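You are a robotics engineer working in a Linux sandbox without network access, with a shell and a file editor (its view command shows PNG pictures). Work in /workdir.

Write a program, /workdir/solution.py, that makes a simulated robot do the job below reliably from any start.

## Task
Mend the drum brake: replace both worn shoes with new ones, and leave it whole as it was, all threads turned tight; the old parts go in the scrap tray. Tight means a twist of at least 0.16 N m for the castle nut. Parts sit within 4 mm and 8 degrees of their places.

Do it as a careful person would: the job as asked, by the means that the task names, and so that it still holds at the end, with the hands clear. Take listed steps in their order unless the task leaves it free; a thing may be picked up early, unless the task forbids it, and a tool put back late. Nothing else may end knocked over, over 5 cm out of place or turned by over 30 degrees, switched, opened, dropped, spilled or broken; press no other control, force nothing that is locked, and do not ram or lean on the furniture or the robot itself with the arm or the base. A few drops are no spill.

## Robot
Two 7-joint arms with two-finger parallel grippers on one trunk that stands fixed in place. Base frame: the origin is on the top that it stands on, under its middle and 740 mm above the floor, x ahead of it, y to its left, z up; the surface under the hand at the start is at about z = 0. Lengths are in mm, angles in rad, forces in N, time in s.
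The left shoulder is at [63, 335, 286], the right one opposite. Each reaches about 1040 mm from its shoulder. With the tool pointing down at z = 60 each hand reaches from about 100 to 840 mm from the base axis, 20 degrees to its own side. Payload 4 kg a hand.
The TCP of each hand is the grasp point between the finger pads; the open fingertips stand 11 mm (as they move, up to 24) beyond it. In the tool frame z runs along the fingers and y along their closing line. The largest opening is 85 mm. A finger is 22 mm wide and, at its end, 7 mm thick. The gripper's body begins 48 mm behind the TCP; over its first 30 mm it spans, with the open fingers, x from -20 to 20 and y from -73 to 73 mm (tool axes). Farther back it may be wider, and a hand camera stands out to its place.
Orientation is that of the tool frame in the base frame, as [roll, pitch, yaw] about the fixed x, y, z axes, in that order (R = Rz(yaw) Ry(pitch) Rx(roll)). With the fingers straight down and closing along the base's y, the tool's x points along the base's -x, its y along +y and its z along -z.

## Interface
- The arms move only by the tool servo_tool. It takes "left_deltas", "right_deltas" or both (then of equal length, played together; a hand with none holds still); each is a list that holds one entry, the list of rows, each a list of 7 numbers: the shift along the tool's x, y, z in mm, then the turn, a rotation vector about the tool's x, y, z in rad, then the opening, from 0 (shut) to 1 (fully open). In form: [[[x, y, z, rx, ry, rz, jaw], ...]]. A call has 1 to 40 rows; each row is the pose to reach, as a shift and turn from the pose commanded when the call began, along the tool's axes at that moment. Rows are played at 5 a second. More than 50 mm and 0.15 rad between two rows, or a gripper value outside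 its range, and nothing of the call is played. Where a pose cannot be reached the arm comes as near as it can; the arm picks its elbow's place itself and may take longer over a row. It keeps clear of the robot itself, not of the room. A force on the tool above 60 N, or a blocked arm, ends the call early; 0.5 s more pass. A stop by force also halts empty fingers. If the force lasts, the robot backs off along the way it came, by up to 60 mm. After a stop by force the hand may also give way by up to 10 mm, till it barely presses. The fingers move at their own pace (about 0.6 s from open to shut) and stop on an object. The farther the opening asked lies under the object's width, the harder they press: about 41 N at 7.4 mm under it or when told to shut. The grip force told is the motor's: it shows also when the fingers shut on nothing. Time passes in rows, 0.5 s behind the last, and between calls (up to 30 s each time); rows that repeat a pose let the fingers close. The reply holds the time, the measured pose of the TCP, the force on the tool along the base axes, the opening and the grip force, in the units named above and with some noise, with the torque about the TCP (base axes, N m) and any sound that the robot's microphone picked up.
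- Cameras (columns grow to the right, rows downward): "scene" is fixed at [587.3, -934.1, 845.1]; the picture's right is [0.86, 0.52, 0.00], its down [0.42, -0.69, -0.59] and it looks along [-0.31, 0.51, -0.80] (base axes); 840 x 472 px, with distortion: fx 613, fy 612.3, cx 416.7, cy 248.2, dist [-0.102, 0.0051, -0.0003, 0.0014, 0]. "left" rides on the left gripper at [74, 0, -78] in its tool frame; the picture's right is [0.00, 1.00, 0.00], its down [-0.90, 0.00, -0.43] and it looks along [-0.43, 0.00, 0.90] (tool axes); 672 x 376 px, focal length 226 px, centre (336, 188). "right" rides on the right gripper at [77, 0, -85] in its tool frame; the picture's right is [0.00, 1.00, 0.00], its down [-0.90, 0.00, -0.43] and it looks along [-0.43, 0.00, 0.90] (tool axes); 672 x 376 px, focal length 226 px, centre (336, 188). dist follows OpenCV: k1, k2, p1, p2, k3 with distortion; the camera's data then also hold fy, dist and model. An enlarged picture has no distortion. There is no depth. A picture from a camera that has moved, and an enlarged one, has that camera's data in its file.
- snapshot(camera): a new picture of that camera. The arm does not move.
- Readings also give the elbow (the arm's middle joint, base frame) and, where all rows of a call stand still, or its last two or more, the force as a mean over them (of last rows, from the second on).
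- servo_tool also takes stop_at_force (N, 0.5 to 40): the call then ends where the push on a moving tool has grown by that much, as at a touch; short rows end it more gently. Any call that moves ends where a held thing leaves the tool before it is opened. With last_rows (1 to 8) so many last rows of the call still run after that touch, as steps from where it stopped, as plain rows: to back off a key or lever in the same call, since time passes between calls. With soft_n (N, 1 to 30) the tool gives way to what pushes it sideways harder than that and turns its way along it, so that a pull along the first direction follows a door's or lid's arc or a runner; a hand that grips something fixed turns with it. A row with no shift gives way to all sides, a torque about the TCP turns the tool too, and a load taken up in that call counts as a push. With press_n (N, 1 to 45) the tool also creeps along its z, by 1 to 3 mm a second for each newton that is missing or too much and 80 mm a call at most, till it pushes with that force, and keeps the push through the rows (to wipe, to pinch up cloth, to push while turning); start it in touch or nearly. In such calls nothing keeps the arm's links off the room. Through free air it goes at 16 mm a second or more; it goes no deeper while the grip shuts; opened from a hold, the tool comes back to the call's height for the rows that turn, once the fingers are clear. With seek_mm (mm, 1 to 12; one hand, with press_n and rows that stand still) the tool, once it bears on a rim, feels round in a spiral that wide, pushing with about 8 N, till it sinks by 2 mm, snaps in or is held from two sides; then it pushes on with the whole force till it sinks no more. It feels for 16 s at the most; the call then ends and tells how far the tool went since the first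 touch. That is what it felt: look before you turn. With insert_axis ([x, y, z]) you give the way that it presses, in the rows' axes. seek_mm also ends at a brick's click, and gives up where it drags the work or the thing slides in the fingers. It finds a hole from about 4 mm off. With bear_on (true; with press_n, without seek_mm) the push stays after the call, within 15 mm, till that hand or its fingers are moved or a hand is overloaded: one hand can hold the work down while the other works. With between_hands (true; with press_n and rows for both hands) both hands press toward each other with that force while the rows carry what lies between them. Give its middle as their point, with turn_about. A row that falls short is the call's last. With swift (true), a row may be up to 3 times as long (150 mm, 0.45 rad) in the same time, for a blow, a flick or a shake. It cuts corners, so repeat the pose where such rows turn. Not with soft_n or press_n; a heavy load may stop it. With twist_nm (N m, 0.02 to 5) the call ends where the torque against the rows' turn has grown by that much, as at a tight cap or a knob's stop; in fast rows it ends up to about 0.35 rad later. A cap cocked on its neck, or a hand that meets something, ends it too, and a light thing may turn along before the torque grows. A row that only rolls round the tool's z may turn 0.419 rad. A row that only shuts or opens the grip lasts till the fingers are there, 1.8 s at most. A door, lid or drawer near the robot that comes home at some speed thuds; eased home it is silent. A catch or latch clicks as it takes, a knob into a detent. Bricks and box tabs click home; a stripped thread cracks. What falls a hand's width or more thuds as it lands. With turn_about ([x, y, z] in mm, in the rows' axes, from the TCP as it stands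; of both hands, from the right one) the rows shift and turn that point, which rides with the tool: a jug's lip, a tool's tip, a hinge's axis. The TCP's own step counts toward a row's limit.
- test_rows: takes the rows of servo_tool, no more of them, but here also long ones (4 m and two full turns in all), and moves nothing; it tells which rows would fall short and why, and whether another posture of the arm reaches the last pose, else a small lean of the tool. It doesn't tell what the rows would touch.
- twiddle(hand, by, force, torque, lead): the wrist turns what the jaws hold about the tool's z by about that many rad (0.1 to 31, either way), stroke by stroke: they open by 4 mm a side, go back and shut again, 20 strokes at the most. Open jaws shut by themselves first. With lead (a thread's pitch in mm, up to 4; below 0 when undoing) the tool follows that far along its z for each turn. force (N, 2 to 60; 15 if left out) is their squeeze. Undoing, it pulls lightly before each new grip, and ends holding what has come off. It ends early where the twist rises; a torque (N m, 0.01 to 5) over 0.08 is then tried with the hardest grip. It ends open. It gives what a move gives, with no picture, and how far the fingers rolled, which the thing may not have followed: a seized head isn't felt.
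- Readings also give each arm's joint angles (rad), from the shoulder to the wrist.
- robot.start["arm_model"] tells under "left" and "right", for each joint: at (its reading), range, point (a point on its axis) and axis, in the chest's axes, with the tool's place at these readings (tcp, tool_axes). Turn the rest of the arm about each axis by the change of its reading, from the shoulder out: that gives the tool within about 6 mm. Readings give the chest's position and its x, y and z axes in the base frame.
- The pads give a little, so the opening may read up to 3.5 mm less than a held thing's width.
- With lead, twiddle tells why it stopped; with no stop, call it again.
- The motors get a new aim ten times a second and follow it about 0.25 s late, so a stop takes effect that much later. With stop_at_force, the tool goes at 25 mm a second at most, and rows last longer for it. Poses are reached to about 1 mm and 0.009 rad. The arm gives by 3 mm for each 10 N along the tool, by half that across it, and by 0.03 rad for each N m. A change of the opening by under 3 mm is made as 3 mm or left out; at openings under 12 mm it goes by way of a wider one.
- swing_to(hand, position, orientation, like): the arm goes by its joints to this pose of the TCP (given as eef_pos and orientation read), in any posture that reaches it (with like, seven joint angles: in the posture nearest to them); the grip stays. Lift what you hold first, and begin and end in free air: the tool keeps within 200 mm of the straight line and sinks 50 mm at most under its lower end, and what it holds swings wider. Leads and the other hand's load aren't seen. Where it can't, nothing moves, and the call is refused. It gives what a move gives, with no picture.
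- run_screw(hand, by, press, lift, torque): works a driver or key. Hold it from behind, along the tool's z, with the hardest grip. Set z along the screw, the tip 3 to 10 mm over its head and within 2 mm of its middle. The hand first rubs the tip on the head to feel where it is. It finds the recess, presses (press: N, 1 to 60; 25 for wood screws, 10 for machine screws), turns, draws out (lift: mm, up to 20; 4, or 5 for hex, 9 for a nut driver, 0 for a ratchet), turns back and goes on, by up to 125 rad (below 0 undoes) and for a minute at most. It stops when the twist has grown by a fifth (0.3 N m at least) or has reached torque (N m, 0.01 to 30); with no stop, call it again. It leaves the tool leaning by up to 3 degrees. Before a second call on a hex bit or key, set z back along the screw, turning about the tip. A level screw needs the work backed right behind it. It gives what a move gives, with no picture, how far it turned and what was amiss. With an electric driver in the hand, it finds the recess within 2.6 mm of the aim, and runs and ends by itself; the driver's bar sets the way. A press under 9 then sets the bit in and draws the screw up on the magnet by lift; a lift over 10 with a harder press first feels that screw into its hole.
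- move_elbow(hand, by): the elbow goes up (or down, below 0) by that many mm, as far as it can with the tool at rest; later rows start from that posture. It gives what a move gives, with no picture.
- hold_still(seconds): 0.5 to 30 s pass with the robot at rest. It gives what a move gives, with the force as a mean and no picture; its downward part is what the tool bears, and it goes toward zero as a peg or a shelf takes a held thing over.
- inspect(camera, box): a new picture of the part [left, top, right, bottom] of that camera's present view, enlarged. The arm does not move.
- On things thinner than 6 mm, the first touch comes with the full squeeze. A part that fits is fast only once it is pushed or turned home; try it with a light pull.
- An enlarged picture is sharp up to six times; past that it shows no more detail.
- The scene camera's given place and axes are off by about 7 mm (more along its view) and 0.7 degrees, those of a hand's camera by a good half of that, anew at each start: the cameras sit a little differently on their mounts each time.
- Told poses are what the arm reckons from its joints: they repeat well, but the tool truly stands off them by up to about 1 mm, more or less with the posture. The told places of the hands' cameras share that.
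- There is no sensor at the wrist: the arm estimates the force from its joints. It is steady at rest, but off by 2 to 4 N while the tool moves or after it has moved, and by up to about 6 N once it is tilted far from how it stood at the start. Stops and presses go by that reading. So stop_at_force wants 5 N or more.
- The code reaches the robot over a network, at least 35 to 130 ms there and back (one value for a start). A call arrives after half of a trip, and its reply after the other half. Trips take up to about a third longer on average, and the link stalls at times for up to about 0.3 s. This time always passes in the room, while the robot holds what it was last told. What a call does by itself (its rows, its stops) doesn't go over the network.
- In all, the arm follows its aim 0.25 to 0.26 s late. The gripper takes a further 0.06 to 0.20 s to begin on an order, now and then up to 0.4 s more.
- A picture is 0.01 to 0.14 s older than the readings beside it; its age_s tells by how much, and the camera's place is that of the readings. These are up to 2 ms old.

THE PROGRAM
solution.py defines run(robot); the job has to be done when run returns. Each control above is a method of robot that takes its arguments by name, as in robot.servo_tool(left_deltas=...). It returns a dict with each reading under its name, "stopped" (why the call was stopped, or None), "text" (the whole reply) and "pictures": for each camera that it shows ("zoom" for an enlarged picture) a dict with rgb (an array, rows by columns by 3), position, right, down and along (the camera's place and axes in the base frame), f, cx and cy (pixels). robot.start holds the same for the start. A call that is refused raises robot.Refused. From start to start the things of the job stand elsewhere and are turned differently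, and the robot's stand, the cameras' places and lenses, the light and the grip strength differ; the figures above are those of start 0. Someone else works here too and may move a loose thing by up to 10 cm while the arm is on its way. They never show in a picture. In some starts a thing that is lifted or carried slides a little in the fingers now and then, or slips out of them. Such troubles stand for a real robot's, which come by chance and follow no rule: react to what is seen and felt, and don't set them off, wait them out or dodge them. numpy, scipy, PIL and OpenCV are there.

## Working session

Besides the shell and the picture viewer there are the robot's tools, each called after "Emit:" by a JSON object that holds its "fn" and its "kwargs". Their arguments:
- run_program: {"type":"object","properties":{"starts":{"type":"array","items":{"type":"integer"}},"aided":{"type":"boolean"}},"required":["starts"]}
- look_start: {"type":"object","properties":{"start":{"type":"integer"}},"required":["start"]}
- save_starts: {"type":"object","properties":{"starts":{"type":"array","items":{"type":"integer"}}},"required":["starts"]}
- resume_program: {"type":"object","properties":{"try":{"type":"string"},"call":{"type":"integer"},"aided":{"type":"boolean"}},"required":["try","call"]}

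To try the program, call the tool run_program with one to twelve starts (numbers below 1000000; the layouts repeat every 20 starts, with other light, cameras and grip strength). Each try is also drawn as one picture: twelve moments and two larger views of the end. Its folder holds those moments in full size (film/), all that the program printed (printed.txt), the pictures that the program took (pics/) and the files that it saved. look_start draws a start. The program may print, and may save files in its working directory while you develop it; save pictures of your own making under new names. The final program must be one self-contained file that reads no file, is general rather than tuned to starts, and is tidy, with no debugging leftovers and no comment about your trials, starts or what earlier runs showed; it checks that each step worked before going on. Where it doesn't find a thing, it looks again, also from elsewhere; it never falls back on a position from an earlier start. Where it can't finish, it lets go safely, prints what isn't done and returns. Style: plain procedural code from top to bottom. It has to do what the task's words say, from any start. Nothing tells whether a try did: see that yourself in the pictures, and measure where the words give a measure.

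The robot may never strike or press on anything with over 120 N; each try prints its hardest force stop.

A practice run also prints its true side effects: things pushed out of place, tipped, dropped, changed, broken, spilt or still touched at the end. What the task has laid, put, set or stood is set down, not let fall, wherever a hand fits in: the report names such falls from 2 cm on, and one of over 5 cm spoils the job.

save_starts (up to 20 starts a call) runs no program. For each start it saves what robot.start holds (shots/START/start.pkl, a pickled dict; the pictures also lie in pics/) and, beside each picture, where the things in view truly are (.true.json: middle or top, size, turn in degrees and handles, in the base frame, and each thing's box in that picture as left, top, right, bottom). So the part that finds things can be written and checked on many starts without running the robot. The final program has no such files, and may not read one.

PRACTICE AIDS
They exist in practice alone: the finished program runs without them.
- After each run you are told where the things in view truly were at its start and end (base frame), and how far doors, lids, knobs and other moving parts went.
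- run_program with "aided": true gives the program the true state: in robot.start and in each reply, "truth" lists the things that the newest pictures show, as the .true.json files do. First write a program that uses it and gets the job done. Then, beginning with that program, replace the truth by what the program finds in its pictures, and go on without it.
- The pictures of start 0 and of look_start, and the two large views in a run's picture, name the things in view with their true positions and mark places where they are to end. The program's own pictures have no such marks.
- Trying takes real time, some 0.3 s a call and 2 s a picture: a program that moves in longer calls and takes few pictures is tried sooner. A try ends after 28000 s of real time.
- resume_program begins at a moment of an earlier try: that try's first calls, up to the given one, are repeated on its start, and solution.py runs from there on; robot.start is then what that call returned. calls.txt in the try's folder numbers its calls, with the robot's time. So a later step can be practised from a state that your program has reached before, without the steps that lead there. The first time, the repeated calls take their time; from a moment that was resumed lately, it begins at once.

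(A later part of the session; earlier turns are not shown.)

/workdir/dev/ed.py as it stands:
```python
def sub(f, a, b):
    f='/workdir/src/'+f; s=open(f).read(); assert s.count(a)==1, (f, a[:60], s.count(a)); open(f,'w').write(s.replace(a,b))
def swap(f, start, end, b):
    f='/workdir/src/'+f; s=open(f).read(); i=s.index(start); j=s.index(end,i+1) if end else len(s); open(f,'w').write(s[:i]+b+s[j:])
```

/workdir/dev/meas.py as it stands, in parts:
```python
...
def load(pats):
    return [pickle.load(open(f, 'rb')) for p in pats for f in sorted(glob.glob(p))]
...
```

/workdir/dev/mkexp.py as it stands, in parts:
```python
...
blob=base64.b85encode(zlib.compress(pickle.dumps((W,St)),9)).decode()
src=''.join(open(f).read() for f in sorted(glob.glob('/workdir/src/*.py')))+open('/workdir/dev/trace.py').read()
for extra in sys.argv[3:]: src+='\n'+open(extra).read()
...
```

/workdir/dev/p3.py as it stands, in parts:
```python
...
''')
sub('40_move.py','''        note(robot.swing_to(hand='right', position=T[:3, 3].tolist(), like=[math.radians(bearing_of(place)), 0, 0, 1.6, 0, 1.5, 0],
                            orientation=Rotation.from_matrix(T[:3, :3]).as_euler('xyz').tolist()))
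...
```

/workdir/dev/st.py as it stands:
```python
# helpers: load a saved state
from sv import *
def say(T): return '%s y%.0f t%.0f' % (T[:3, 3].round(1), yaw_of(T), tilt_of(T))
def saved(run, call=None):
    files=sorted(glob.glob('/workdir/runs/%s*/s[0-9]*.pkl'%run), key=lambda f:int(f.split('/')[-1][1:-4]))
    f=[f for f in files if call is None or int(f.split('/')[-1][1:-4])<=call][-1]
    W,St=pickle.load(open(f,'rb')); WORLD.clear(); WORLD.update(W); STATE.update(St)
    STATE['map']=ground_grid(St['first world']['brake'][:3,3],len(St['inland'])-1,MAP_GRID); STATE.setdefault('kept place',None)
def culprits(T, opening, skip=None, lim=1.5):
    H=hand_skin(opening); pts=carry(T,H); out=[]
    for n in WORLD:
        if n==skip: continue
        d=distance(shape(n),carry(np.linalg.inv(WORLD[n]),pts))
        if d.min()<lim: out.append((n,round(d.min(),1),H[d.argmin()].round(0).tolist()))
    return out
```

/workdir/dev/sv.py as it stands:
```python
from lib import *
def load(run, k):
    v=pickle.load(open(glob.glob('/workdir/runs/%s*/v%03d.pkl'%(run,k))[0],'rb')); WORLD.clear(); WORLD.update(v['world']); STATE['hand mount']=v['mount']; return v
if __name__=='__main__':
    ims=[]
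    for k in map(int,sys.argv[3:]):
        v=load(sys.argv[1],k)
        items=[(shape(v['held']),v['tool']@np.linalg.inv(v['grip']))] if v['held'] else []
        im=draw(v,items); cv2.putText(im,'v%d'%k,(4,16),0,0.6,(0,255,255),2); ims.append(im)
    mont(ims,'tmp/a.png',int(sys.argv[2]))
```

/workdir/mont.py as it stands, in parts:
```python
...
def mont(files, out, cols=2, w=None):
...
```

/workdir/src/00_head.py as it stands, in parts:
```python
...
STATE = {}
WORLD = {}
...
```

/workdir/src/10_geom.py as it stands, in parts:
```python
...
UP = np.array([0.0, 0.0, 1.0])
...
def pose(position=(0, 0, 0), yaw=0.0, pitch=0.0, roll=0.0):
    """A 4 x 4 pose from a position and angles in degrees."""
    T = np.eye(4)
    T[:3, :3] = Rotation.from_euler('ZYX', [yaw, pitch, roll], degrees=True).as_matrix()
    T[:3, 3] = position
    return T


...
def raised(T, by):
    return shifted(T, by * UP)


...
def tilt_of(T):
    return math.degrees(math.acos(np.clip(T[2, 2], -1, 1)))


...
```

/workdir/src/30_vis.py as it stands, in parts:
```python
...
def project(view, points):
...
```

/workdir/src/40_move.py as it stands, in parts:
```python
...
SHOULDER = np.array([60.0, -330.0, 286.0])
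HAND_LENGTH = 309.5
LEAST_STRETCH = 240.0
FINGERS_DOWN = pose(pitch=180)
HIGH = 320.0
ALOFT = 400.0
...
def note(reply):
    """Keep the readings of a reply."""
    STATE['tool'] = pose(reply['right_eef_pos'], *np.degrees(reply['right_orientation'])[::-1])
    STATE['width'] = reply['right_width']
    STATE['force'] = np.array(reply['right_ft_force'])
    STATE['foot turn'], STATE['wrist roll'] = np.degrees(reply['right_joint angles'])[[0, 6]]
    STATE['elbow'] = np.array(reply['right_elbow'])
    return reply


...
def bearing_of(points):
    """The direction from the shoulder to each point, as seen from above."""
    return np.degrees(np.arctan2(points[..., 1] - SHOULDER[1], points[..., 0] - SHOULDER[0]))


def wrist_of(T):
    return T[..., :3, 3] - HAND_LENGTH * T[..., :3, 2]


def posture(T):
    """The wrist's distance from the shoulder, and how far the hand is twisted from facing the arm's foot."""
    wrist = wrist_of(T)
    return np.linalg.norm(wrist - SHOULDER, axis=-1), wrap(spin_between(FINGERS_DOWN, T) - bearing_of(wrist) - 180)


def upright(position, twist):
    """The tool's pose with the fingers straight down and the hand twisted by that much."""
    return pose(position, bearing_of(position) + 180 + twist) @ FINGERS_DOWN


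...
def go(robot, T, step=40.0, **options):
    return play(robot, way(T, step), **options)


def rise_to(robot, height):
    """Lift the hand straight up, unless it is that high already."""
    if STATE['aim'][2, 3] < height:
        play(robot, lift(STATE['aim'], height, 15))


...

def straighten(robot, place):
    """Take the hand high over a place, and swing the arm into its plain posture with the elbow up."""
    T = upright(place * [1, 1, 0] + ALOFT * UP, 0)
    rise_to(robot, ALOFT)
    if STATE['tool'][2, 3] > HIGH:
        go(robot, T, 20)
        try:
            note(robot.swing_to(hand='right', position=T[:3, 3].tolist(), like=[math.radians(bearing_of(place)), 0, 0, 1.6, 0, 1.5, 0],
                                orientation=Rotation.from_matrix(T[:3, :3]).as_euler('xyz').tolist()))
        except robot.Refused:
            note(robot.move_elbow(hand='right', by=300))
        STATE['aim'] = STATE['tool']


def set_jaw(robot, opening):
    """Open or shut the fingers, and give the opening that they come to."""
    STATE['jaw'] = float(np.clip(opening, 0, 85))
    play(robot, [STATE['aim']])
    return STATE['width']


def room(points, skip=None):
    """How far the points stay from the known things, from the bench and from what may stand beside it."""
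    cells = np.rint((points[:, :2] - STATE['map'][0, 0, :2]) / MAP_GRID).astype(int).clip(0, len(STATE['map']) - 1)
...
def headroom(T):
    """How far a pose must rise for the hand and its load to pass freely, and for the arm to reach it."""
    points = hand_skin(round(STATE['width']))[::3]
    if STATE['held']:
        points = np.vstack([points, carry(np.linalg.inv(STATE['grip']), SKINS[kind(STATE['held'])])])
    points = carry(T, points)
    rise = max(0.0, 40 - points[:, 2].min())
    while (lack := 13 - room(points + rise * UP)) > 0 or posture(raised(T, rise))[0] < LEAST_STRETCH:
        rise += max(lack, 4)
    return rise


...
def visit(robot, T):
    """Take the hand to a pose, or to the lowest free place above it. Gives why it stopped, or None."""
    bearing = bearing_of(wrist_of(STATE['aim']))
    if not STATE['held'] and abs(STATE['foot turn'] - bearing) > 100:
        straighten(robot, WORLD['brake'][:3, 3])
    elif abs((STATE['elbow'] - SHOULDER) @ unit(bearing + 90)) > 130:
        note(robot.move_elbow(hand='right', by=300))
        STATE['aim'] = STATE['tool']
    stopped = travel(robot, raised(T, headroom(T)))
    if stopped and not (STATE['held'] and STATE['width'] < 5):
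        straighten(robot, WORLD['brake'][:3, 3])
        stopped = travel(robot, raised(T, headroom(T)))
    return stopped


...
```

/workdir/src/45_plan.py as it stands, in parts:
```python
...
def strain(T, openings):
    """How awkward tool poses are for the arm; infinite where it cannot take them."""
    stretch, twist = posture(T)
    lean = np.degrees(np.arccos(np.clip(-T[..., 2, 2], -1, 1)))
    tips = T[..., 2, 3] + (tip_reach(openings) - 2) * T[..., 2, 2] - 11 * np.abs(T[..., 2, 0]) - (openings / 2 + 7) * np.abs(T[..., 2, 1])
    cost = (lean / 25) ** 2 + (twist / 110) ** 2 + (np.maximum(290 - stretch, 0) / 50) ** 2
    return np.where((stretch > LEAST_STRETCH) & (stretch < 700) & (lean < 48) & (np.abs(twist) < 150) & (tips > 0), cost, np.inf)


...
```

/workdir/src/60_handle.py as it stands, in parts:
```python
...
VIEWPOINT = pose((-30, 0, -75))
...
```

```bash
cd /workdir && cp -r src tmp/src_ctx10_begin && cat > dev/l2.py <<'E'
from st import *
def bend(T):
    w=wrist_of(T)-SHOULDER; s=np.linalg.norm(w); r=np.hypot(*w[:2])
    e=np.arctan2(w[2],r)-np.arccos(np.clip((314.3**2+s*s-420.8**2)/(2*314.3*s),-1,1))
    zr=T[:2,2]@w[:2]/r; zz=T[2,2]
    return np.degrees(np.arcsin(zr*np.sin(e)-zz*np.cos(e))), np.degrees(np.arccos(zr*np.cos(e)+zz*np.sin(e))), s
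for run in sys.argv[1:]:
  for d in sorted(glob.glob('/workdir/runs/'+run)):
    rows=[]
    for f in sorted(glob.glob(d+'/v[0-9]*.pkl'))[12:70]:
        v=pickle.load(open(f,'rb')); T=v['tool']
        if v['held'] is None and v['opening']>10:
            rows.append((*bend(T@np.linalg.inv(VIEWPOINT)), 180-tilt_of(T), int(f[-7:-4])))
    rows=np.array(sorted(rows)); print(d[-12:], rows[:4].round().astype(int).tolist(), rows[:,1].max().round())
E
python3 dev/l2.py '030*' '029*'
```

```text
030_start212 [[11, 11, 246, 0, 32], [12, 12, 225, 0, 28], [14, 14, 305, 0, 21], [18, 18, 339, 0, 56]] 71.0
030_start213 [[5, 20, 380, 24, 43], [10, 10, 292, 1, 32], [10, 10, 245, 0, 42], [12, 12, 223, 0, 38]] 68.0
030_start214 [[9, 9, 233, 0, 32], [13, 13, 224, 0, 28], [21, 21, 362, 0, 21], [22, 29, 293, 18, 25]] 74.0
030_start215 [[23, 23, 395, 0, 14], [28, 28, 280, 0, 15], [46, 46, 557, 6, 59], [46, 46, 557, 6, 48]] 57.0
030_start216 [[10, 10, 229, 0, 32], [11, 11, 306, 0, 14], [13, 13, 228, 0, 28], [14, 14, 303, 0, 56]] 82.0
030_start217 [[11, 11, 302, 0, 14], [14, 14, 304, 0, 21], [24, 24, 274, 0, 18], [28, 28, 278, 0, 15]] 52.0
030_start218 [[10, 10, 245, 0, 32], [12, 12, 225, 0, 28], [12, 12, 295, 0, 21], [17, 30, 401, 24, 33]] 78.0
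030_start219 [[11, 11, 230, 0, 31], [23, 23, 274, 0, 25], [28, 28, 278, 0, 22], [30, 30, 447, 0, 21]] 52.0
030_start220 [[11, 11, 246, 0, 32], [12, 12, 224, 0, 28], [14, 14, 305, 0, 24], [15, 15, 309, 1, 21]] 66.0
030_start221 [[9, 9, 234, 0, 28], [12, 12, 225, 0, 32], [16, 16, 318, 0, 56], [27, 27, 324, 0, 35]] 77.0
030_start223 [[8, 8, 285, 0, 14], [10, 10, 244, 0, 32], [12, 12, 224, 0, 28], [14, 14, 305, 0, 55]] 75.0
030_start224 [[11, 11, 246, 0, 32], [12, 14, 259, 9, 55], [12, 12, 223, 0, 28], [14, 14, 222, 0, 24]] 78.0
029_start200 [[11, 11, 225, 0, 28], [14, 14, 305, 0, 24], [14, 14, 307, 0, 21], [15, 15, 337, 0, 14]] 52.0
029_start201 [[2, 9, 247, 18, 29], [9, 9, 234, 0, 38], [12, 12, 226, 0, 52], [28, 28, 324, 0, 59]] 77.0
029_start202 [[10, 10, 245, 0, 56], [12, 12, 226, 0, 48], [14, 14, 305, 0, 21], [21, 21, 245, 0, 63]] 64.0
029_start203 [[8, 8, 285, 0, 14], [11, 11, 226, 0, 28], [12, 12, 295, 0, 21], [23, 23, 274, 0, 18]] 52.0
029_start204 [[12, 12, 225, 0, 28], [23, 23, 274, 0, 18], [28, 28, 278, 0, 15], [34, 34, 426, 0, 17]] 52.0
029_start205 [[10, 10, 245, 0, 36], [12, 12, 225, 0, 32], [13, 13, 301, 0, 23], [19, 19, 340, 0, 60]] 58.0
029_start206 [[-3, 21, 301, 24, 35], [8, 8, 229, 0, 30], [11, 11, 290, 0, 26], [12, 12, 306, 0, 13]] 78.0
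029_start207 [[8, 8, 232, 0, 28], [12, 12, 225, 0, 32], [13, 13, 317, 0, 14], [15, 15, 318, 0, 53]] 67.0
029_start208 [[10, 10, 230, 0, 32], [12, 12, 226, 0, 28], [22, 22, 371, 0, 56], [22, 33, 447, 24, 33]] 88.0
029_start209 [[4, 24, 296, 24, 39], [10, 10, 245, 0, 38], [12, 12, 290, 0, 30], [12, 12, 226, 0, 34]] 72.0
029_start210 [[11, 11, 245, 0, 36], [12, 12, 227, 0, 28], [15, 15, 334, 0, 14], [15, 15, 312, 0, 21]] 59.0
029_start211 [[-8, 14, 259, 18, 66], [8, 8, 231, 0, 65], [9, 9, 283, 0, 56], [9, 9, 288, 0, 59]] 52.0
```

```bash
cd /workdir && cat dev/ed.py dev/mkexp.py && cat > /tmp/e.py <<'E'
import sys; sys.path.insert(0,'/workdir/dev')
from ed import *
sub('40_move','''def upright(position, twist):''','''def wrist_bend(T):
    """How far the hand points down from the forearm's line when the elbow is up. Below zero the wrist would flip over."""
    spoke = wrist_of(T) - SHOULDER
    stretch, radius = np.linalg.norm(spoke, axis=-1), np.linalg.norm(spoke[..., :2], axis=-1)
    corner = np.arccos(np.clip((FOREARM ** 2 + stretch ** 2 - UPPER_ARM ** 2) / (2 * FOREARM * stretch), -1, 1))
    outward = np.arctan2((T[..., :2, 2] * spoke[..., :2]).sum(-1) / radius, -T[..., 2, 2])
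    return 90 + np.degrees(np.arctan2(spoke[..., 2], radius) - corner - outward)


def cramped(T):
    """Whether the arm would be folded too tightly for a pose."""
    return (posture(T)[0] < LEAST_STRETCH) | (wrist_bend(T) < 2)


def upright(position, twist):''')
sub('40_move','HAND_LENGTH = 309.5\n','UPPER_ARM, FOREARM, HAND_LENGTH = 420.8, 314.3, 309.5\n')
sub('40_move','or posture(raised(T, rise))[0] < LEAST_STRETCH:','or cramped(raised(T, rise)):')
sub('40_move',"""    STATE['foot turn'], STATE['wrist roll'] = np.degrees(reply['right_joint angles'])[[0, 6]]
""","""    STATE['foot turn'], STATE['forearm roll'], STATE['wrist bend'], STATE['wrist roll'] = \\
        np.degrees(reply['right_joint angles'])[[0, 4, 5, 6]]
""")
sub('45_plan',"""    stretch, twist = posture(T)
""","""    (stretch, twist), bend = posture(T), wrist_bend(T)
""")
sub('45_plan',"""(np.maximum(290 - stretch, 0) / 50) ** 2
    return np.where((stretch > LEAST_STRETCH) & (stretch < 700) & (lean < 48)""","""(np.maximum(290 - stretch, 0) / 50) ** 2 + np.maximum(16 - bend, 0) * lean / 100
    return np.where(~cramped(T) & (stretch < 700) & (bend < 100) & (lean < 48)""")
E
python3 /tmp/e.py; grep -n "" runs/033_start219/calls.txt | sed -n 338,346p; grep -n "" runs/033_start208/log.txt | grep -v fits| cut -c1-170 | awk -F: '$1>112 && $1<140'
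```

```text
def sub(f, a, b):
    f='/workdir/src/'+f; s=open(f).read(); assert s.count(a)==1, (f, a[:60], s.count(a)); open(f,'w').write(s.replace(a,b))
def swap(f, start, end, b):
    f='/workdir/src/'+f; s=open(f).read(); i=s.index(start); j=s.index(end,i+1) if end else len(s); open(f,'w').write(s[:i]+b+s[j:])
# python3 dev/mkexp.py RUN CALL exp.py [more.py]: solution.py that loads the state saved at CALL and calls experiment(robot)
import sys, glob, pickle, base64, zlib, numpy as np
run, call = sys.argv[1], int(sys.argv[2])
files=sorted(glob.glob('/workdir/runs/%s*/s[0-9]*.pkl'%run), key=lambda f:int(f.split('/')[-1][1:-4]))
f=[f for f in files if int(f.split('/')[-1][1:-4])<=call][-1]; print(f)
W,St=pickle.load(open(f,'rb'))
for k in ('inland','heights'): St[k]=St[k].astype(np.float16)
blob=base64.b85encode(zlib.compress(pickle.dumps((W,St)),9)).decode()
src=''.join(open(f).read() for f in sorted(glob.glob('/workdir/src/*.py')))+open('/workdir/dev/trace.py').read()
for extra in sys.argv[3:]: src+='\n'+open(extra).read()
src+='''
import base64, zlib
W0, SAVED = pickle.loads(zlib.decompress(base64.b85decode(%r)))
S['calls'] = %d
def mend(robot):
    STATE.update({k: v.astype(float) if k in ('inland', 'heights') else v for k, v in SAVED.items()}); WORLD.update(W0)
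    note(robot.start); STATE['aim'] = STATE['tool']
    STATE['map'] = ground_grid(STATE['first world']['brake'][:3, 3], len(STATE['inland']) - 1, MAP_GRID); STATE['first views'] = []
    experiment(robot)
''' % (blob, call)
open('/workdir/solution.py','w').write(src); print(len(src))
338:338 1372.8 s servo_tool
339:339 1376.3 s servo_tool
340:340 1377.7 s servo_tool
341:341 1380.1 s servo_tool
342:342 1383.8 s move_elbow
343:343 1388.0 s servo_tool
344:344 1388.1 s inspect
345:345 1393.7 s servo_tool
346:346 1395.9 s servo_tool
115:290 1106     places [[492.0, -514.0, 28.0], [372.0, -460.0, 22.0], [571.0, -495.0, 26.0]] 81s
117:298 1153     identify [ 479.2 -508.9   62.5] y54.3 t90.0 q 0.65 v78 81s
118:298 1153   examine first new shoe True  TRUE d[0.3 0.  1.1] y55.0 t90
119:298 1153   HUNT first new shoe [ 484. -531.   38.] True [ 479.2 -508.9   62.5] y54.3 t90.0 .17 0.18 0.11 0.11 v81 162s  TRUE d[0.3 0.  1.1] y55.0 t90
120:299 1153   ** hunt first new shoe v74 OK [492.0, -514.0, 28.0] 55.0 90
121:299 1153 plan first new shoe NONE 1 0s
122:299 1153 plan first new shoe NONE 85 0s
123:299 1153 plan first new shoe to [ 450.1 -520.5   25.7] y-9.1 t25.0 G [20. 48. 12.] [ 0.66 -0.56 -0.5 ] mk post [680. -35.] [287. -50.] tight 2.0 0.0 1s
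124:300 1192     !  ['right hand out of reach, approached as far as the arm can: row 1'] [540.3, -526.1, 154.5]
125:301 1197     elbow [420.9, -245.0, 484.9] [14. 61. 39. 61. -5. 88.  1.]
126:303 1200   glance first new shoe True [ 480.1 -508.7   62.5] y54.2 t90.0 q 0.78 0.78 0.82 0.82 v82  TRUE d[1.2 0.2 1.1] y55.0 t90
127:304 1202     !  ['right hand out of reach, approached as far as the arm can: row 4 (row 4: joint 6 at its end (1 is at the shoulder); short by 6.0 mm and 0.017 rad)']
128:306 1204     !  ['right hand out of reach, approached as far as the arm can: row 1 (row 1: joint 6 at its end (1 is at the shoulder); short by 6.0 mm and 0.0 rad)'] [
129:306 1204   take first new shoe False w 35.9 z 103
130:308 1207   glance first new shoe True [ 479.4 -508.9   62.5] y54.4 t90.0 q 0.60 0.60 0.68 0.68 v83  TRUE d[0.6 0.1 1.1] y55.0 t90
131:308 1207 plan first new shoe NONE 1 0s
132:308 1207 plan first new shoe NONE 85 0s
133:308 1207 plan first new shoe to [ 452.2 -515.2   16.4] y-23.7 t15.8 G [16. 50. 15.] [ 0.66 -0.56 -0.5 ] mk post [683. -35.] [355. -71.] tight 1.9 0.3 1s
134:310 1220   glance first new shoe True [ 479.8 -508.5   62.5] y54.2 t90.0 q 0.81 0.81 0.82 0.82 v84  TRUE d[1.  0.4 1.1] y55.0 t90
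135:311 1222     !  ['right hand out of reach, approached as far as the arm can: row 1 (row 1: joint 6 at its end (1 is at the shoulder); short by 8.0 mm and 0.035 rad)']
136:311 1222     elbow [460.9, -343.0, 414.0] [ -1.  72.  25.  32.  -7. 117. -28.]
137:313 1223     !  ['right hand out of reach, approached as far as the arm can: row 1 (row 1: joint 6 at its end (1 is at the shoulder); short by 5.0 mm and 0.0 rad)'] [
138:313 1223   take first new shoe False w 35.9 z 122
139:315 1227   glance first new shoe True [ 479.3 -508.7   62.5] y54.3 t90.0 q 0.61 0.61 0.66 0.66 v85  TRUE d[0.5 0.2 1.1] y55.0 t90Traceback (most recent call last):
  File "/tmp/e.py", line 3, in <module>
    sub('40_move','''def upright(position, twist):''','''def wrist_bend(T):
    ~~~^^^^^^^^^^^^^^^^^^^^^^^^^^^^^^^^^^^^^^^^^^^^^^^^^^^^^^^^^^^^^^^^^^^^
        """How far the hand points down from the forearm's line when the elbow is up. Below zero the wrist would flip over."""
        ^^^^^^^^^^^^^^^^^^^^^^^^^^^^^^^^^^^^^^^^^^^^^^^^^^^^^^^^^^^^^^^^^^^^^^^^^^^^^^^^^^^^^^^^^^^^^^^^^^^^^^^^^^^^^^^^^^^^^^
    ...<11 lines>...
    
    
    def upright(position, twist):''')
    ^^^^^^^^^^^^^^^^^^^^^^^^^^^^^^^^^
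  File "/workdir/dev/ed.py", line 2, in sub
    f='/workdir/src/'+f; s=open(f).read(); assert s.count(a)==1, (f, a[:60], s.count(a)); open(f,'w').write(s.replace(a,b))
                           ~~~~^^^
FileNotFoundError: [Errno 2] No such file or directory: '/workdir/src/40_move'
```

```bash
cd /workdir && sed -i "s/sub('40_move'/sub('40_move.py'/; s/sub('45_plan'/sub('45_plan.py'/" /tmp/e.py && python3 /tmp/e.py && cat > /tmp/e2.py <<'E'
import sys; sys.path.insert(0,'/workdir/dev')
from ed import *
sub('40_move.py',"""    STATE['foot turn'], STATE['forearm roll'], STATE['wrist bend'], STATE['wrist roll'] = \\
        np.degrees(reply['right_joint angles'])[[0, 4, 5, 6]]
""","""    STATE['foot turn'], STATE['wrist bend'], STATE['wrist roll'] = np.degrees(reply['right_joint angles'])[[0, 5, 6]]
""")
sub('40_move.py',"""    if not STATE['held'] and abs(STATE['foot turn'] - bearing) > 100:
""","""    if STATE['wrist bend'] < 0 or (not STATE['held'] and abs(STATE['foot turn'] - bearing) > 100):
""")
E
python3 /tmp/e2.py; cat > dev/e13.py <<'E'
def joints(robot, what):
    r = note(robot.hold_still(seconds=0.5)); print(what, np.degrees(r['right_joint angles']).round(), r['right_eef_pos'], r['right_elbow'], r['clock'])
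def experiment(robot):
    STATE['jaw'] = 0.0
    joints(robot, 'start')
    _swing = robot.swing_to
    def swing(**k):
        joints(robot, 'before swing')
        try: r = _swing(**k)
        except robot.Refused as e:
            print('refused', e); raise
        print(r['stopped'], r['text'][-300:]); return r
    robot.swing_to = swing
    straighten(robot, WORLD['brake'][:3, 3])
    joints(robot, 'after')
E
python3 dev/mkexp.py 033_start219 344 dev/e13.py
```

```text
/workdir/runs/033_start219/s240.pkl
225209
```

Emit:
{"fn": "resume_program", "kwargs": {"try": "033_start219", "call": 344}}

```text
start 219: the program ran to its end; ended at 1402 s after 7 calls; force stops 0; side effects: none; picture: runs/034_start219/film.png
truly, at the start (base frame, mm): new brake shoe middle [370.0, -529.0, 14.0], turned -66.0 degrees; new brake shoe middle [491.0, -589.0, 14.0], turned 100.0 degrees; brake drum middle [297.0, -396.0, 74.0], turned -45.0 degrees; thick brass washer middle [297.0, -396.0, 104.0], turned -45.0 degrees; castle nut middle [297.0, -396.0, 114.0], turned -45.0 degrees; scrap tray top [159.0, -138.0, 4.0], turned -45.0 degrees; cork friction disc middle [552.0, -771.0, 28.0], turned -36.0 degrees; cork friction disc middle [658.0, -665.0, 28.0], turned -22.0 degrees; leaflet middle [473.0, -290.0, 133.0], turned -49.0 degrees; black spring plate middle [651.0, -870.0, 28.0], turned -37.0 degrees
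truly, at the end (base frame, mm): new brake shoe middle [399.0, -504.0, 14.0], turned -34.0 degrees; green return spring middle [425.0, -714.0, 6.0], turned -60.0 degrees; new brake shoe middle [491.0, -589.0, 14.0], turned 100.0 degrees; green return spring middle [582.0, -544.0, 6.0], turned -30.0 degrees; brake drum middle [701.0, -521.0, 27.0], turned -54.0 degrees; thick brass washer middle [330.0, -617.0, 3.0], turned -91.0 degrees; castle nut middle [258.0, -545.0, 8.0], turned 90.0 degrees; worn shoe middle [182.0, -181.0, 32.0], turned -136.0 degrees; worn shoe middle [116.0, -121.0, 32.0], turned -137.0 degrees; scrap tray top [159.0, -138.0, 4.0], turned -45.0 degrees; leaflet middle [475.0, -289.0, 133.0], turned -49.0 degrees
start [-15.  25.  22. 113. 167. -45. -84.] [393.5, -531.4, 132.7] [231.0, -382.9, 667.0] 1389.2
before swing [  74.   29.  134.   99.  159. -101. -136.] [297.1, -395.5, 400.0] [133.0, -133.0, 651.1] 1397.9
refused it found no way there; nothing moved
after [ 123.   13.  153.   99.  174.  -93. -165.] [296.9, -395.5, 399.9] [22.9, -241.7, 696.0] 1401.5
The brake is mended.
```

```bash
cd /workdir && cat > /tmp/e2.py <<'E'
import sys; sys.path.insert(0,'/workdir/dev')
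from ed import *
swap('40_move.py','def straighten(','def set_jaw','''def straighten(robot, place):
    """Take the hand high over a place, and swing the arm into its plain posture with the elbow up.

    A wrist that has flipped over swings back only while it is nearly straight.
    """
    T = upright(place * [1, 1, 0] + ALOFT * UP, 0)
    rise_to(robot, ALOFT)
    if STATE['tool'][2, 3] > HIGH:
        go(robot, T, 20)
        lean = 72 * (STATE['wrist bend'] < 0)
        U = T @ pose(-HAND_LENGTH * UP, pitch=lean) @ pose(HAND_LENGTH * UP)
        go(robot, U)
        try:
            note(robot.swing_to(hand='right', position=U[:3, 3].tolist(),
                                orientation=Rotation.from_matrix(U[:3, :3]).as_euler('xyz').tolist(),
                                like=np.radians([bearing_of(place), 0, 0, 92, 0, 86 - lean, 0]).tolist()))
        except robot.Refused:
            note(robot.move_elbow(hand='right', by=300))
        STATE['aim'] = STATE['tool']
        go(robot, T)


''')
E
python3 /tmp/e2.py; python3 dev/mkexp.py 033_start219 344 dev/e13.py
```

```text
/workdir/runs/033_start219/s240.pkl
225504
```

Emit:
{"fn": "resume_program", "kwargs": {"try": "033_start219", "call": 344}}

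```text
start 219: the program ran to its end; ended at 1413 s after 8 calls; force stops 0; side effects: none; picture: runs/035_start219/film.png
truly, at the start (base frame, mm): new brake shoe middle [370.0, -529.0, 14.0], turned -66.0 degrees; new brake shoe middle [491.0, -589.0, 14.0], turned 100.0 degrees; brake drum middle [297.0, -396.0, 74.0], turned -45.0 degrees; thick brass washer middle [297.0, -396.0, 104.0], turned -45.0 degrees; castle nut middle [297.0, -396.0, 114.0], turned -45.0 degrees; scrap tray top [159.0, -138.0, 4.0], turned -45.0 degrees; cork friction disc middle [552.0, -771.0, 28.0], turned -36.0 degrees; cork friction disc middle [658.0, -665.0, 28.0], turned -22.0 degrees; leaflet middle [473.0, -290.0, 133.0], turned -49.0 degrees; black spring plate middle [651.0, -870.0, 28.0], turned -37.0 degrees
truly, at the end (base frame, mm): new brake shoe middle [399.0, -504.0, 14.0], turned -34.0 degrees; green return spring middle [425.0, -714.0, 6.0], turned -60.0 degrees; new brake shoe middle [491.0, -589.0, 14.0], turned 100.0 degrees; green return spring middle [582.0, -544.0, 6.0], turned -30.0 degrees; brake drum middle [701.0, -521.0, 27.0], turned -54.0 degrees; thick brass washer middle [330.0, -617.0, 3.0], turned -91.0 degrees; castle nut middle [258.0, -545.0, 8.0], turned 90.0 degrees; worn shoe middle [182.0, -181.0, 32.0], turned -136.0 degrees; worn shoe middle [116.0, -121.0, 32.0], turned -137.0 degrees; scrap tray top [159.0, -138.0, 4.0], turned -45.0 degrees; leaflet middle [475.0, -289.0, 133.0], turned -49.0 degrees
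start [-15.  25.  22. 113. 167. -45. -84.] [393.5, -531.6, 132.3] [231.0, -382.9, 666.9] 1389.2
before swing [  78.   27.  133.   99.  106.  -49. -122.] [581.0, -473.9, 613.6] [117.0, -145.1, 660.0] 1400.5
None e: [-0.3, -1.4, -2.6]
right_moment: [0.0, -0.56, 0.11]
right_width: 0.0
right_grip_force: 22.3
right_joint angles: [-0.241, -0.164, 0.024, 1.71, 0.024, 0.337, -0.019]
right_elbow: [-8.1, -319.0, 701.0]
chest position: [0.0, -0.2, 285.8]
chest axes: [[1.0, 0.0, 0.0], [0.0, 1.0, 0.0], [0.0, 0.0, 1.0]]
after [-15. -10.   1.  98.  -0.  92.   1.] [296.5, -395.6, 400.8] [-8.0, -317.0, 701.0] 1412.7
The brake is mended.
```

```bash
cd /workdir; grep -H "MISSED\|WRONG\|outside\|no truth" runs/033*/log.txt | grep "\*\*" | cut -c1-150; grep -h "\*\* hunt.*OK" runs/033*/log.txt | awk '{print $NF}' | sort -n | uniq -c | tr '\n' ';'; echo; cat dev/r4.py dev/hb.py dev/hv.py dev/r1.py dev/r7.py; sed -n 1,60p dev/lib.py
```

```text
runs/033_start201/log.txt:516 2084   ** hunt second new shoe v140 MISSED [527.0, -563.0, 28.0] 58.0 90
runs/033_start204/log.txt:488 1911   ** hunt second new shoe v128 outside [382.0, -561.0, 13.0] -178.0 168
runs/033_start204/log.txt:579 2327   ** hunt second new shoe v163 MISSED [339.0, -621.0, 28.0] 93.0 90
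runs/033_start205/log.txt:405 1635   ** hunt second new shoe v101 MISSED [390.0, -546.0, 28.0] -72.0 90
runs/033_start211/log.txt:239  954   ** hunt second worn shoe v55 WRONG [342.0, -190.0, 14.0] -102.0 0
runs/033_start211/log.txt:515 2071   ** hunt second new shoe v142 outside [337.0, -530.0, 13.0] 67.0 168
runs/033_start215/log.txt:454 1744   ** hunt second new shoe v113 MISSED [491.0, -559.0, 28.0] 79.0 90
runs/033_start219/log.txt:212  796   ** hunt second worn shoe v46 WRONG [354.0, -316.0, 28.0] 130.0 90
runs/033_start219/log.txt:318 1266   ** hunt first new shoe v78 MISSED [377.0, -495.0, 28.0] -60.0 90
runs/033_start219/log.txt:532 1895   ** hunt first new shoe v131 outside [325.0, -540.0, 13.0] 68.0 168
runs/033_start219/log.txt:563 1985   ** hunt first new shoe v151 outside [325.0, -540.0, 13.0] 68.0 168
runs/033_start219/log.txt:620 2212   ** hunt first new shoe v155 outside [325.0, -540.0, 13.0] 68.0 168
runs/033_start219/log.txt:674 2437   ** hunt first new shoe v171 MISSED [325.0, -540.0, 13.0] 68.0 168
runs/033_start219/log.txt:956 3539   ** hunt second new shoe v249 MISSED [401.0, -482.0, 28.0] -147.0 90
     29 0;      1 7;      2 9;      1 10;      2 11;      1 23;      1 54;     13 90;      1 163;      1 165;     13 168;
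# stage-1 benchmark, two processes: python3 dev/r4.py pattern kind [patch]
from hb import *
import multiprocessing as mp
if len(sys.argv)>3: exec(open(sys.argv[3]).read(), hunt.__globals__)
cv2.setNumThreads(1)
def one(h):
    c=np.array(h['truth']['centre']); V=setup(h); name=h['name']; centre=h['centre']*[1,1,0]; t0=time.time(); g=hunt.__globals__; out={}
    known = np.vstack([carry(T, SKINS[kind(other)]) for other, T in WORLD.items() if other not in (name, 'arm', 'leaflet')])
    top=known[np.linalg.norm((known - centre)[:, :2], axis=1) < HUNT_REACH + girth(name),2].max(initial=0)
    fm=g['fit_matches']
    def spy(views,name,matches,*a):
        r=fm(views,name,matches,*a); out['m']=matches; out['f']=out.get('f',[])+r; return r
    g['fit_matches']=spy; P=g['likely_places'](V,name,centre,top); g['fit_matches']=fm
    d=lambda T: np.linalg.norm(carry(T,middle(name))-c)
    extra=''
    if out: extra='spot true %.2f false %.2f; fit true %.2f false %.2f'%(max([s for s,T in out['m'] if d(T)<10]+[0]),max([s for s,T in out['m'] if d(T)>20]+[0]),max([s for T,s in out['f'] if d(T)<10]+[0]),max([s for T,s in out['f'] if d(T)>20]+[0]))
    print(h['run'],h['first'],name,'t',h['truth']['tilt'],'%.0fs'%(time.time()-t0),'places',[round(np.linalg.norm(p-c)) for p in P],extra,flush=True)
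if __name__=='__main__':
    L=[];seen=set()
    for h in cases(sys.argv[1],sys.argv[2]):
        c=np.array(h['truth']['centre']); key=(h['run'],h['name'],tuple((c/40).round()),tuple((h['centre']/40).round()))
        if key in seen or np.abs(c-h['centre'])[:2].max()>105: continue
        seen.add(key); L.append(h)
    with mp.Pool(2) as p: p.map(one,L,1)
# offline hunt benchmark helpers
from sv import *
def say(T): return '%s y%.0f t%.0f' % (T[:3, 3].round(1), yaw_of(T), tilt_of(T))
def cases(pattern='*', what=''):
    for f in sorted(glob.glob('/workdir/runs/%s/h[0-9]*.pkl' % pattern)):
        h = pickle.load(open(f, 'rb')); h['run'] = f.split('/')[3]
        if what in h['name'] and h['truth'] and 'first' in h: yield h
def setup(h):
    V = [load(h['run'], h['first'] + i) for i in range(4)]; WORLD.clear(); WORLD.update(h['world']); return V
def hunt_poses(name):
    return [standing(name, pose(yaw=yaw, pitch=tilt) @ pose(yaw=spin), np.zeros(3))
            for tilt in range(0, GREATEST_TILT[kind(name)] + 1, 15)
            for yaw in np.linspace(0, 360, max(1, round(24 * unit(tilt)[1])), endpoint=False)
            for spin in range(0, PERIOD[kind(name)], 15 if tilt % 180 else 5)]
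# montage of the four hunt views with the true centre marked
from sv import *
run,k=sys.argv[1],int(sys.argv[2]); h=pickle.load(open(glob.glob('/workdir/runs/%s*/h%03d.pkl'%(run,k))[0],'rb'))
ims=[]
for i in range(4):
    v=load(run,k+i); im=v['rgb'][...,::-1].copy(); u=project(v,np.array(h['truth']['centre']))
    cv2.circle(im,tuple(u.astype(int)),32,(255,0,255),1); ims.append(im); print(pixel_size(v,h['truth']['centre']),v['focal'])
mont(ims,'tmp/%s.png'%(sys.argv[3] if len(sys.argv)>3 else 'a'),2)
from st import *
run,k=sys.argv[1],int(sys.argv[2]); c=np.array(eval(sys.argv[3]),float)
ims=[]
for i in range(4):
    v=load(run,k+i); u=project(v,c).astype(int); im=v['rgb'][...,::-1]
    im=cv2.copyMakeBorder(im,100,100,100,100,0)[u[1]+20:u[1]+180,u[0]:u[0]+200]
    ims.append(cv2.resize(im,None,fx=3,fy=3,interpolation=cv2.INTER_CUBIC)); print(pixel_size(v,c))
mont(ims,'tmp/a.png',2)
from hb import *
import multiprocessing as mp
cv2.setNumThreads(1)
def one(h):
    V=[load(h['run'],h['last']+1+i) for i in range(4)] if h['result'] is False else [load(h['run'],h['last']-3+i) for i in range(4)]
    WORLD.clear(); WORLD.update(h['world']); name=h['name']; c=np.array(h['truth']['centre'])
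    t0=time.time(); T,q=identify(V,name,c+[3,-2,3])
    print(h['run'],h['first'],name,'true',h['truth']['tilt'],h['truth']['yaw'],'%.0fs'%(time.time()-t0),say(T),'q%.2f'%q,(carry(T,middle(name))-c).round(1),flush=True)
if __name__=='__main__':
    with mp.Pool(2) as p: p.map(one,[h for h in cases(sys.argv[1],sys.argv[2]) if h['result'] is not None],1)
# loads the source pieces for offline work
import math, functools, glob, pickle, sys, time, numpy as np, cv2
from scipy.spatial.transform import Rotation
from scipy.ndimage import maximum_filter1d
np.set_printoptions(suppress=True, linewidth=220)
for _f in sorted(glob.glob('/workdir/src/*.py')):
    exec(compile(open(_f).read(), _f, 'exec'))
STATE['hand mount'] = np.eye(4); STATE['held'] = None
from pk import mont
def oldview(f):
    p = pickle.load(open(f, 'rb')); T = np.eye(4); T[:3, :3] = p['R']; T[:3, 3] = p['p']
    return make_view(p, T, p['w'])
def draw(view, items, k=1, fingers=False):
    im = cv2.resize(view['rgb'][..., ::-1], None, fx=k, fy=k, interpolation=cv2.INTER_CUBIC).copy()
    for n, (solids, T) in enumerate(items):
        l = trace(view, solids, T, [it for m, it in enumerate(items) if m != n], gap=max(0.4, 5 * pixel_size(view, T[:3, 3]) / k))
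        for u in project(view, carry(T, l['points'])):
            cv2.circle(im, tuple(((u + 0.5) * k * 16 - 8).astype(int)), 12, (255, 0, 255), -1, cv2.LINE_AA, 4)
    if fingers:
        cs, _ = cv2.findContours(cv2.resize(finger_mask(view), None, fx=k, fy=k), cv2.RETR_LIST, cv2.CHAIN_APPROX_NONE); cv2.drawContours(im, cs, -1, (0, 255, 255), 1)
    return im
def newview(f):
    return pickle.load(open(f, 'rb'))
def views(run):
    return {int(f.split('/')[-1][1:3]): newview(f) for f in sorted(glob.glob(f'/workdir/runs/{run}*/v*.pkl'))}
import json
def truth(n):
    T = {}
    for c in ('scene', 'right', 'left'):
        for t in json.load(open(f'/workdir/shots/{n}/pics/000_{c}.true.json'))['things']:
            T[(t['name'], str(t.get('centre', t.get('top'))))] = t
    return list(T.values())
def true_of(n, name):
    return [t for t in truth(n) if name in t['name']]
SET = [0, 2, 4, 5, 6, 7, 11, 14, 16, 17, 18, 19]
```

```bash
cd /workdir && cat > dev/l3.py <<'E'
from hb import *
BAD=[('033_start201',140),('033_start204',163),('033_start205',101),('033_start215',113),('033_start219',46),('033_start219',78),('033_start219',249),('033_start211',55)]
if __name__=='__main__':
    ims=[]
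    for run,k in BAD:
        h=pickle.load(open('/workdir/runs/%s/h%03d.pkl'%(run,k),'rb')); c=np.array(h['truth']['centre'])
        for i in range(4):
            v=load(run,k+i); u=project(v,c).astype(int).clip(0,[671,375]); im=v['rgb'][...,::-1]
            im=cv2.copyMakeBorder(im,100,100,100,100,0)[u[1]+35:u[1]+165,u[0]+30:u[0]+170]
            ims.append(cv2.resize(im,None,fx=1.3,fy=1.3,interpolation=cv2.INTER_CUBIC))
    mont(ims,'tmp/a.png',8)
E
python3 dev/l3.py; for x in 201:140 204:163 205:101 215:113 219:249 211:55; do s=${x%:*}; k=${x#*:}; echo == $x; grep "fits\|places\|identify\|\*\* " runs/033_start$s/log.txt | grep -B9 "hunt.* v$k " | awk '/places/{print p2; print p1; print; next} /identify|\*\*/{print} {p2=p1; p1=$0}' | tail -7 | sed 's/ \+/ /g' | cut -c1-170; done
```

```text
== 201:140
491 1942 fits [ 380.4 -476.3 32.2] y-25.8 t171.3 0.60 | [ 611.4 -490.6 60.6] y-15.4 t94.6 0.59 | [ 406.6 -531.3 68.7] y99.5 t102.2 0.54 |
491 1942 fits [ 604.1 -504.3 59.4] y70.2 t51.8 0.75 | [ 377.6 -472.9 30.9] y-23.8 t174.3 0.69 | [ 392. -493.6 10.6] y-51.4 t132.4 0.68 |
491 1942 places [[622.0, -476.0, 44.0], [409.0, -486.0, 19.0], [415.0, -517.0, 26.0]] 78s
499 1989 identify [ 632.6 -493.3 72.2] y81.5 t113.1 q 0.25 v144 79s
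507 2038 identify [ 383. -472.7 18.8] y-28.9 t156.0 q 0.21 v148 48s
515 2084 identify [ 393.5 -496.7 3.5] y-52.9 t38.4 q 0.25 v152 52s
516 2084 ** hunt second new shoe v140 MISSED [527.0, -563.0, 28.0] 58.0 90
== 204:163
549 2173 fits [ 330.3 -619.1 58.5] y-115.3 t80.3 0.55 | [ 312.9 -640.1 65.2] y133.2 t99.1 0.51 | [ 250.6 -486.3 64.9] y178.1 t89.4 0.47 |
549 2173 fits [ 367.5 -549.4 62.6] y45.5 t113.0 0.71 | [ 249.9 -488.3 93.9] y-35.3 t82.3 0.65 | [ 331. -702.5 61.9] y-70.7 t106.3 0.64 |
549 2173 places [[367.0, -548.0, 26.0], [281.0, -494.0, 77.0], [344.0, -707.0, 28.0]] 76s
557 2220 identify [ 350.1 -555.9 51.9] y51.9 t138.8 q 0.16 v167 87s
569 2278 identify [ 276.3 -458. 105.3] y-48.9 t83.7 q 0.18 v171 79s
578 2327 identify [ 371.9 -688.3 42.9] y-154.0 t158.5 q 0.14 v175 83s
579 2327 ** hunt second new shoe v163 MISSED [339.0, -621.0, 28.0] 93.0 90
== 205:101
379 1488 fits [ 515.4 -571.9 28.7] y157.7 t173.9 0.60 | [ 487.7 -644.8 59.1] y122.4 t88.2 0.58 | [ 488.6 -639.4 61.6] y168.8 t90.9 0.57 |
379 1488 fits [ 505.2 -602.4 66.4] y-86.2 t74.1 0.76 | [ 501. -598.6 66.2] y-85.0 t73.9 0.73 | [ 305.1 -403.6 31.5] y-79.7 t170.6 0.72 |
379 1488 places [[496.0, -626.0, 40.0], [313.0, -438.0, 22.0], [496.0, -625.0, 64.0]] 109s
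387 1536 identify [ 487. -627.1 62.5] y-58.1 t98.0 q 0.23 v105 73s
396 1586 identify [ 305.4 -402.9 36.8] y-75.8 t178.5 q 0.26 v109 44s
404 1635 identify [ 501. -612.1 89.7] y-116.5 t113.3 q 0.19 v113 73s
405 1635 ** hunt second new shoe v101 MISSED [390.0, -546.0, 28.0] -72.0 90
== 215:113
429 1604 fits [ 640.8 -658.9 26.7] y170.4 t175.1 0.51 | [ 582.4 -530.9 64.8] y113.1 t83.8 0.51 | [ 523.9 -471.9 62.4] y23.4 t80.9 0.51 |
429 1604 fits [ 525.7 -653.7 65.8] y166.4 t105.4 0.67 | [ 603.6 -459.8 33.1] y-158.0 t171.0 0.65 | [ 601.3 -536.7 61.1] y23.3 t114.2 0.65 |
429 1604 places [[518.0, -640.0, 33.0], [571.0, -473.0, 25.0], [606.0, -539.0, 25.0]] 70s
437 1651 identify [ 517.7 -658.6 61.6] y166.6 t96.1 q 0.19 v117 76s
445 1698 identify [ 603.1 -464.3 15.4] y-179.7 t128.7 q 0.22 v121 65s
453 1744 identify [ 592.1 -555.6 59.1] y37.2 t152.5 q 0.15 v125 86s
454 1744 ** hunt second new shoe v113 MISSED [491.0, -559.0, 28.0] 79.0 90
== 219:249
929 3396 fits [ 428.3 -509.9 25.8] y152.4 t173.3 0.56 | [ 421.2 -514.2 30.2] y137.4 t170.4 0.52 | [ 421.5 -510. 46.1] y179.3 t148.9 0.50 |
929 3396 fits [ 411.9 -364.3 82.7] y71.4 t104.7 0.62 | [ 415.6 -401.2 78.3] y78.8 t74.2 0.61 | [ 416.1 -485.9 1.8] y149.7 t125.1 0.61 |
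929 3396 places [[404.0, -361.0, 47.0], [425.0, -381.0, 50.0], [392.0, -466.0, 20.0]] 80s
938 3445 identify [ 376.7 -361.5 15.4] y-57.8 t83.0 q 0.19 v253 70s
947 3492 identify [ 442.9 -395.5 90. ] y102.1 t110.0 q 0.22 v257 68s
955 3539 identify [ 391.7 -444.1 62.5] y-164.5 t114.1 q 0.20 v261 70s
956 3539 ** hunt second new shoe v249 MISSED [401.0, -482.0, 28.0] -147.0 90
== 211:55
201 786 ** hunt second worn shoe v45 OK [331.0, -194.0, 14.0] -99.0 0
221 860 fits [ 350.1 -157.5 20.9] y-101.3 t179.0 0.91 | [ 352. -155.8 5.8] y-74.8 t7.0 0.69 | [ 350.1 -158.3 30. ] y-64.4 t170.2 0.67 |
221 860 fits [ 350.1 -157.5 20.9] y-101.3 t179.0 0.91 | [ 349.9 -154.8 8. ] y-104.9 t9.0 0.87 | [ 352.8 -152.9 20.5] y-112.1 t167.5 0.81 |
221 860 places [[344.0, -191.0, 8.0], [334.0, -183.0, 30.0], [343.0, -195.0, 25.0]] 105s
229 907 identify [ 349.5 -158.9 -2.7] y-101.7 t0.0 q 0.00 v59 93s
238 954 identify [ 349.6 -155.6 9.5] y-104.2 t7.1 q 0.53 v63 89s
239 954 ** hunt second worn shoe v55 WRONG [342.0, -190.0, 14.0] -102.0 0
```

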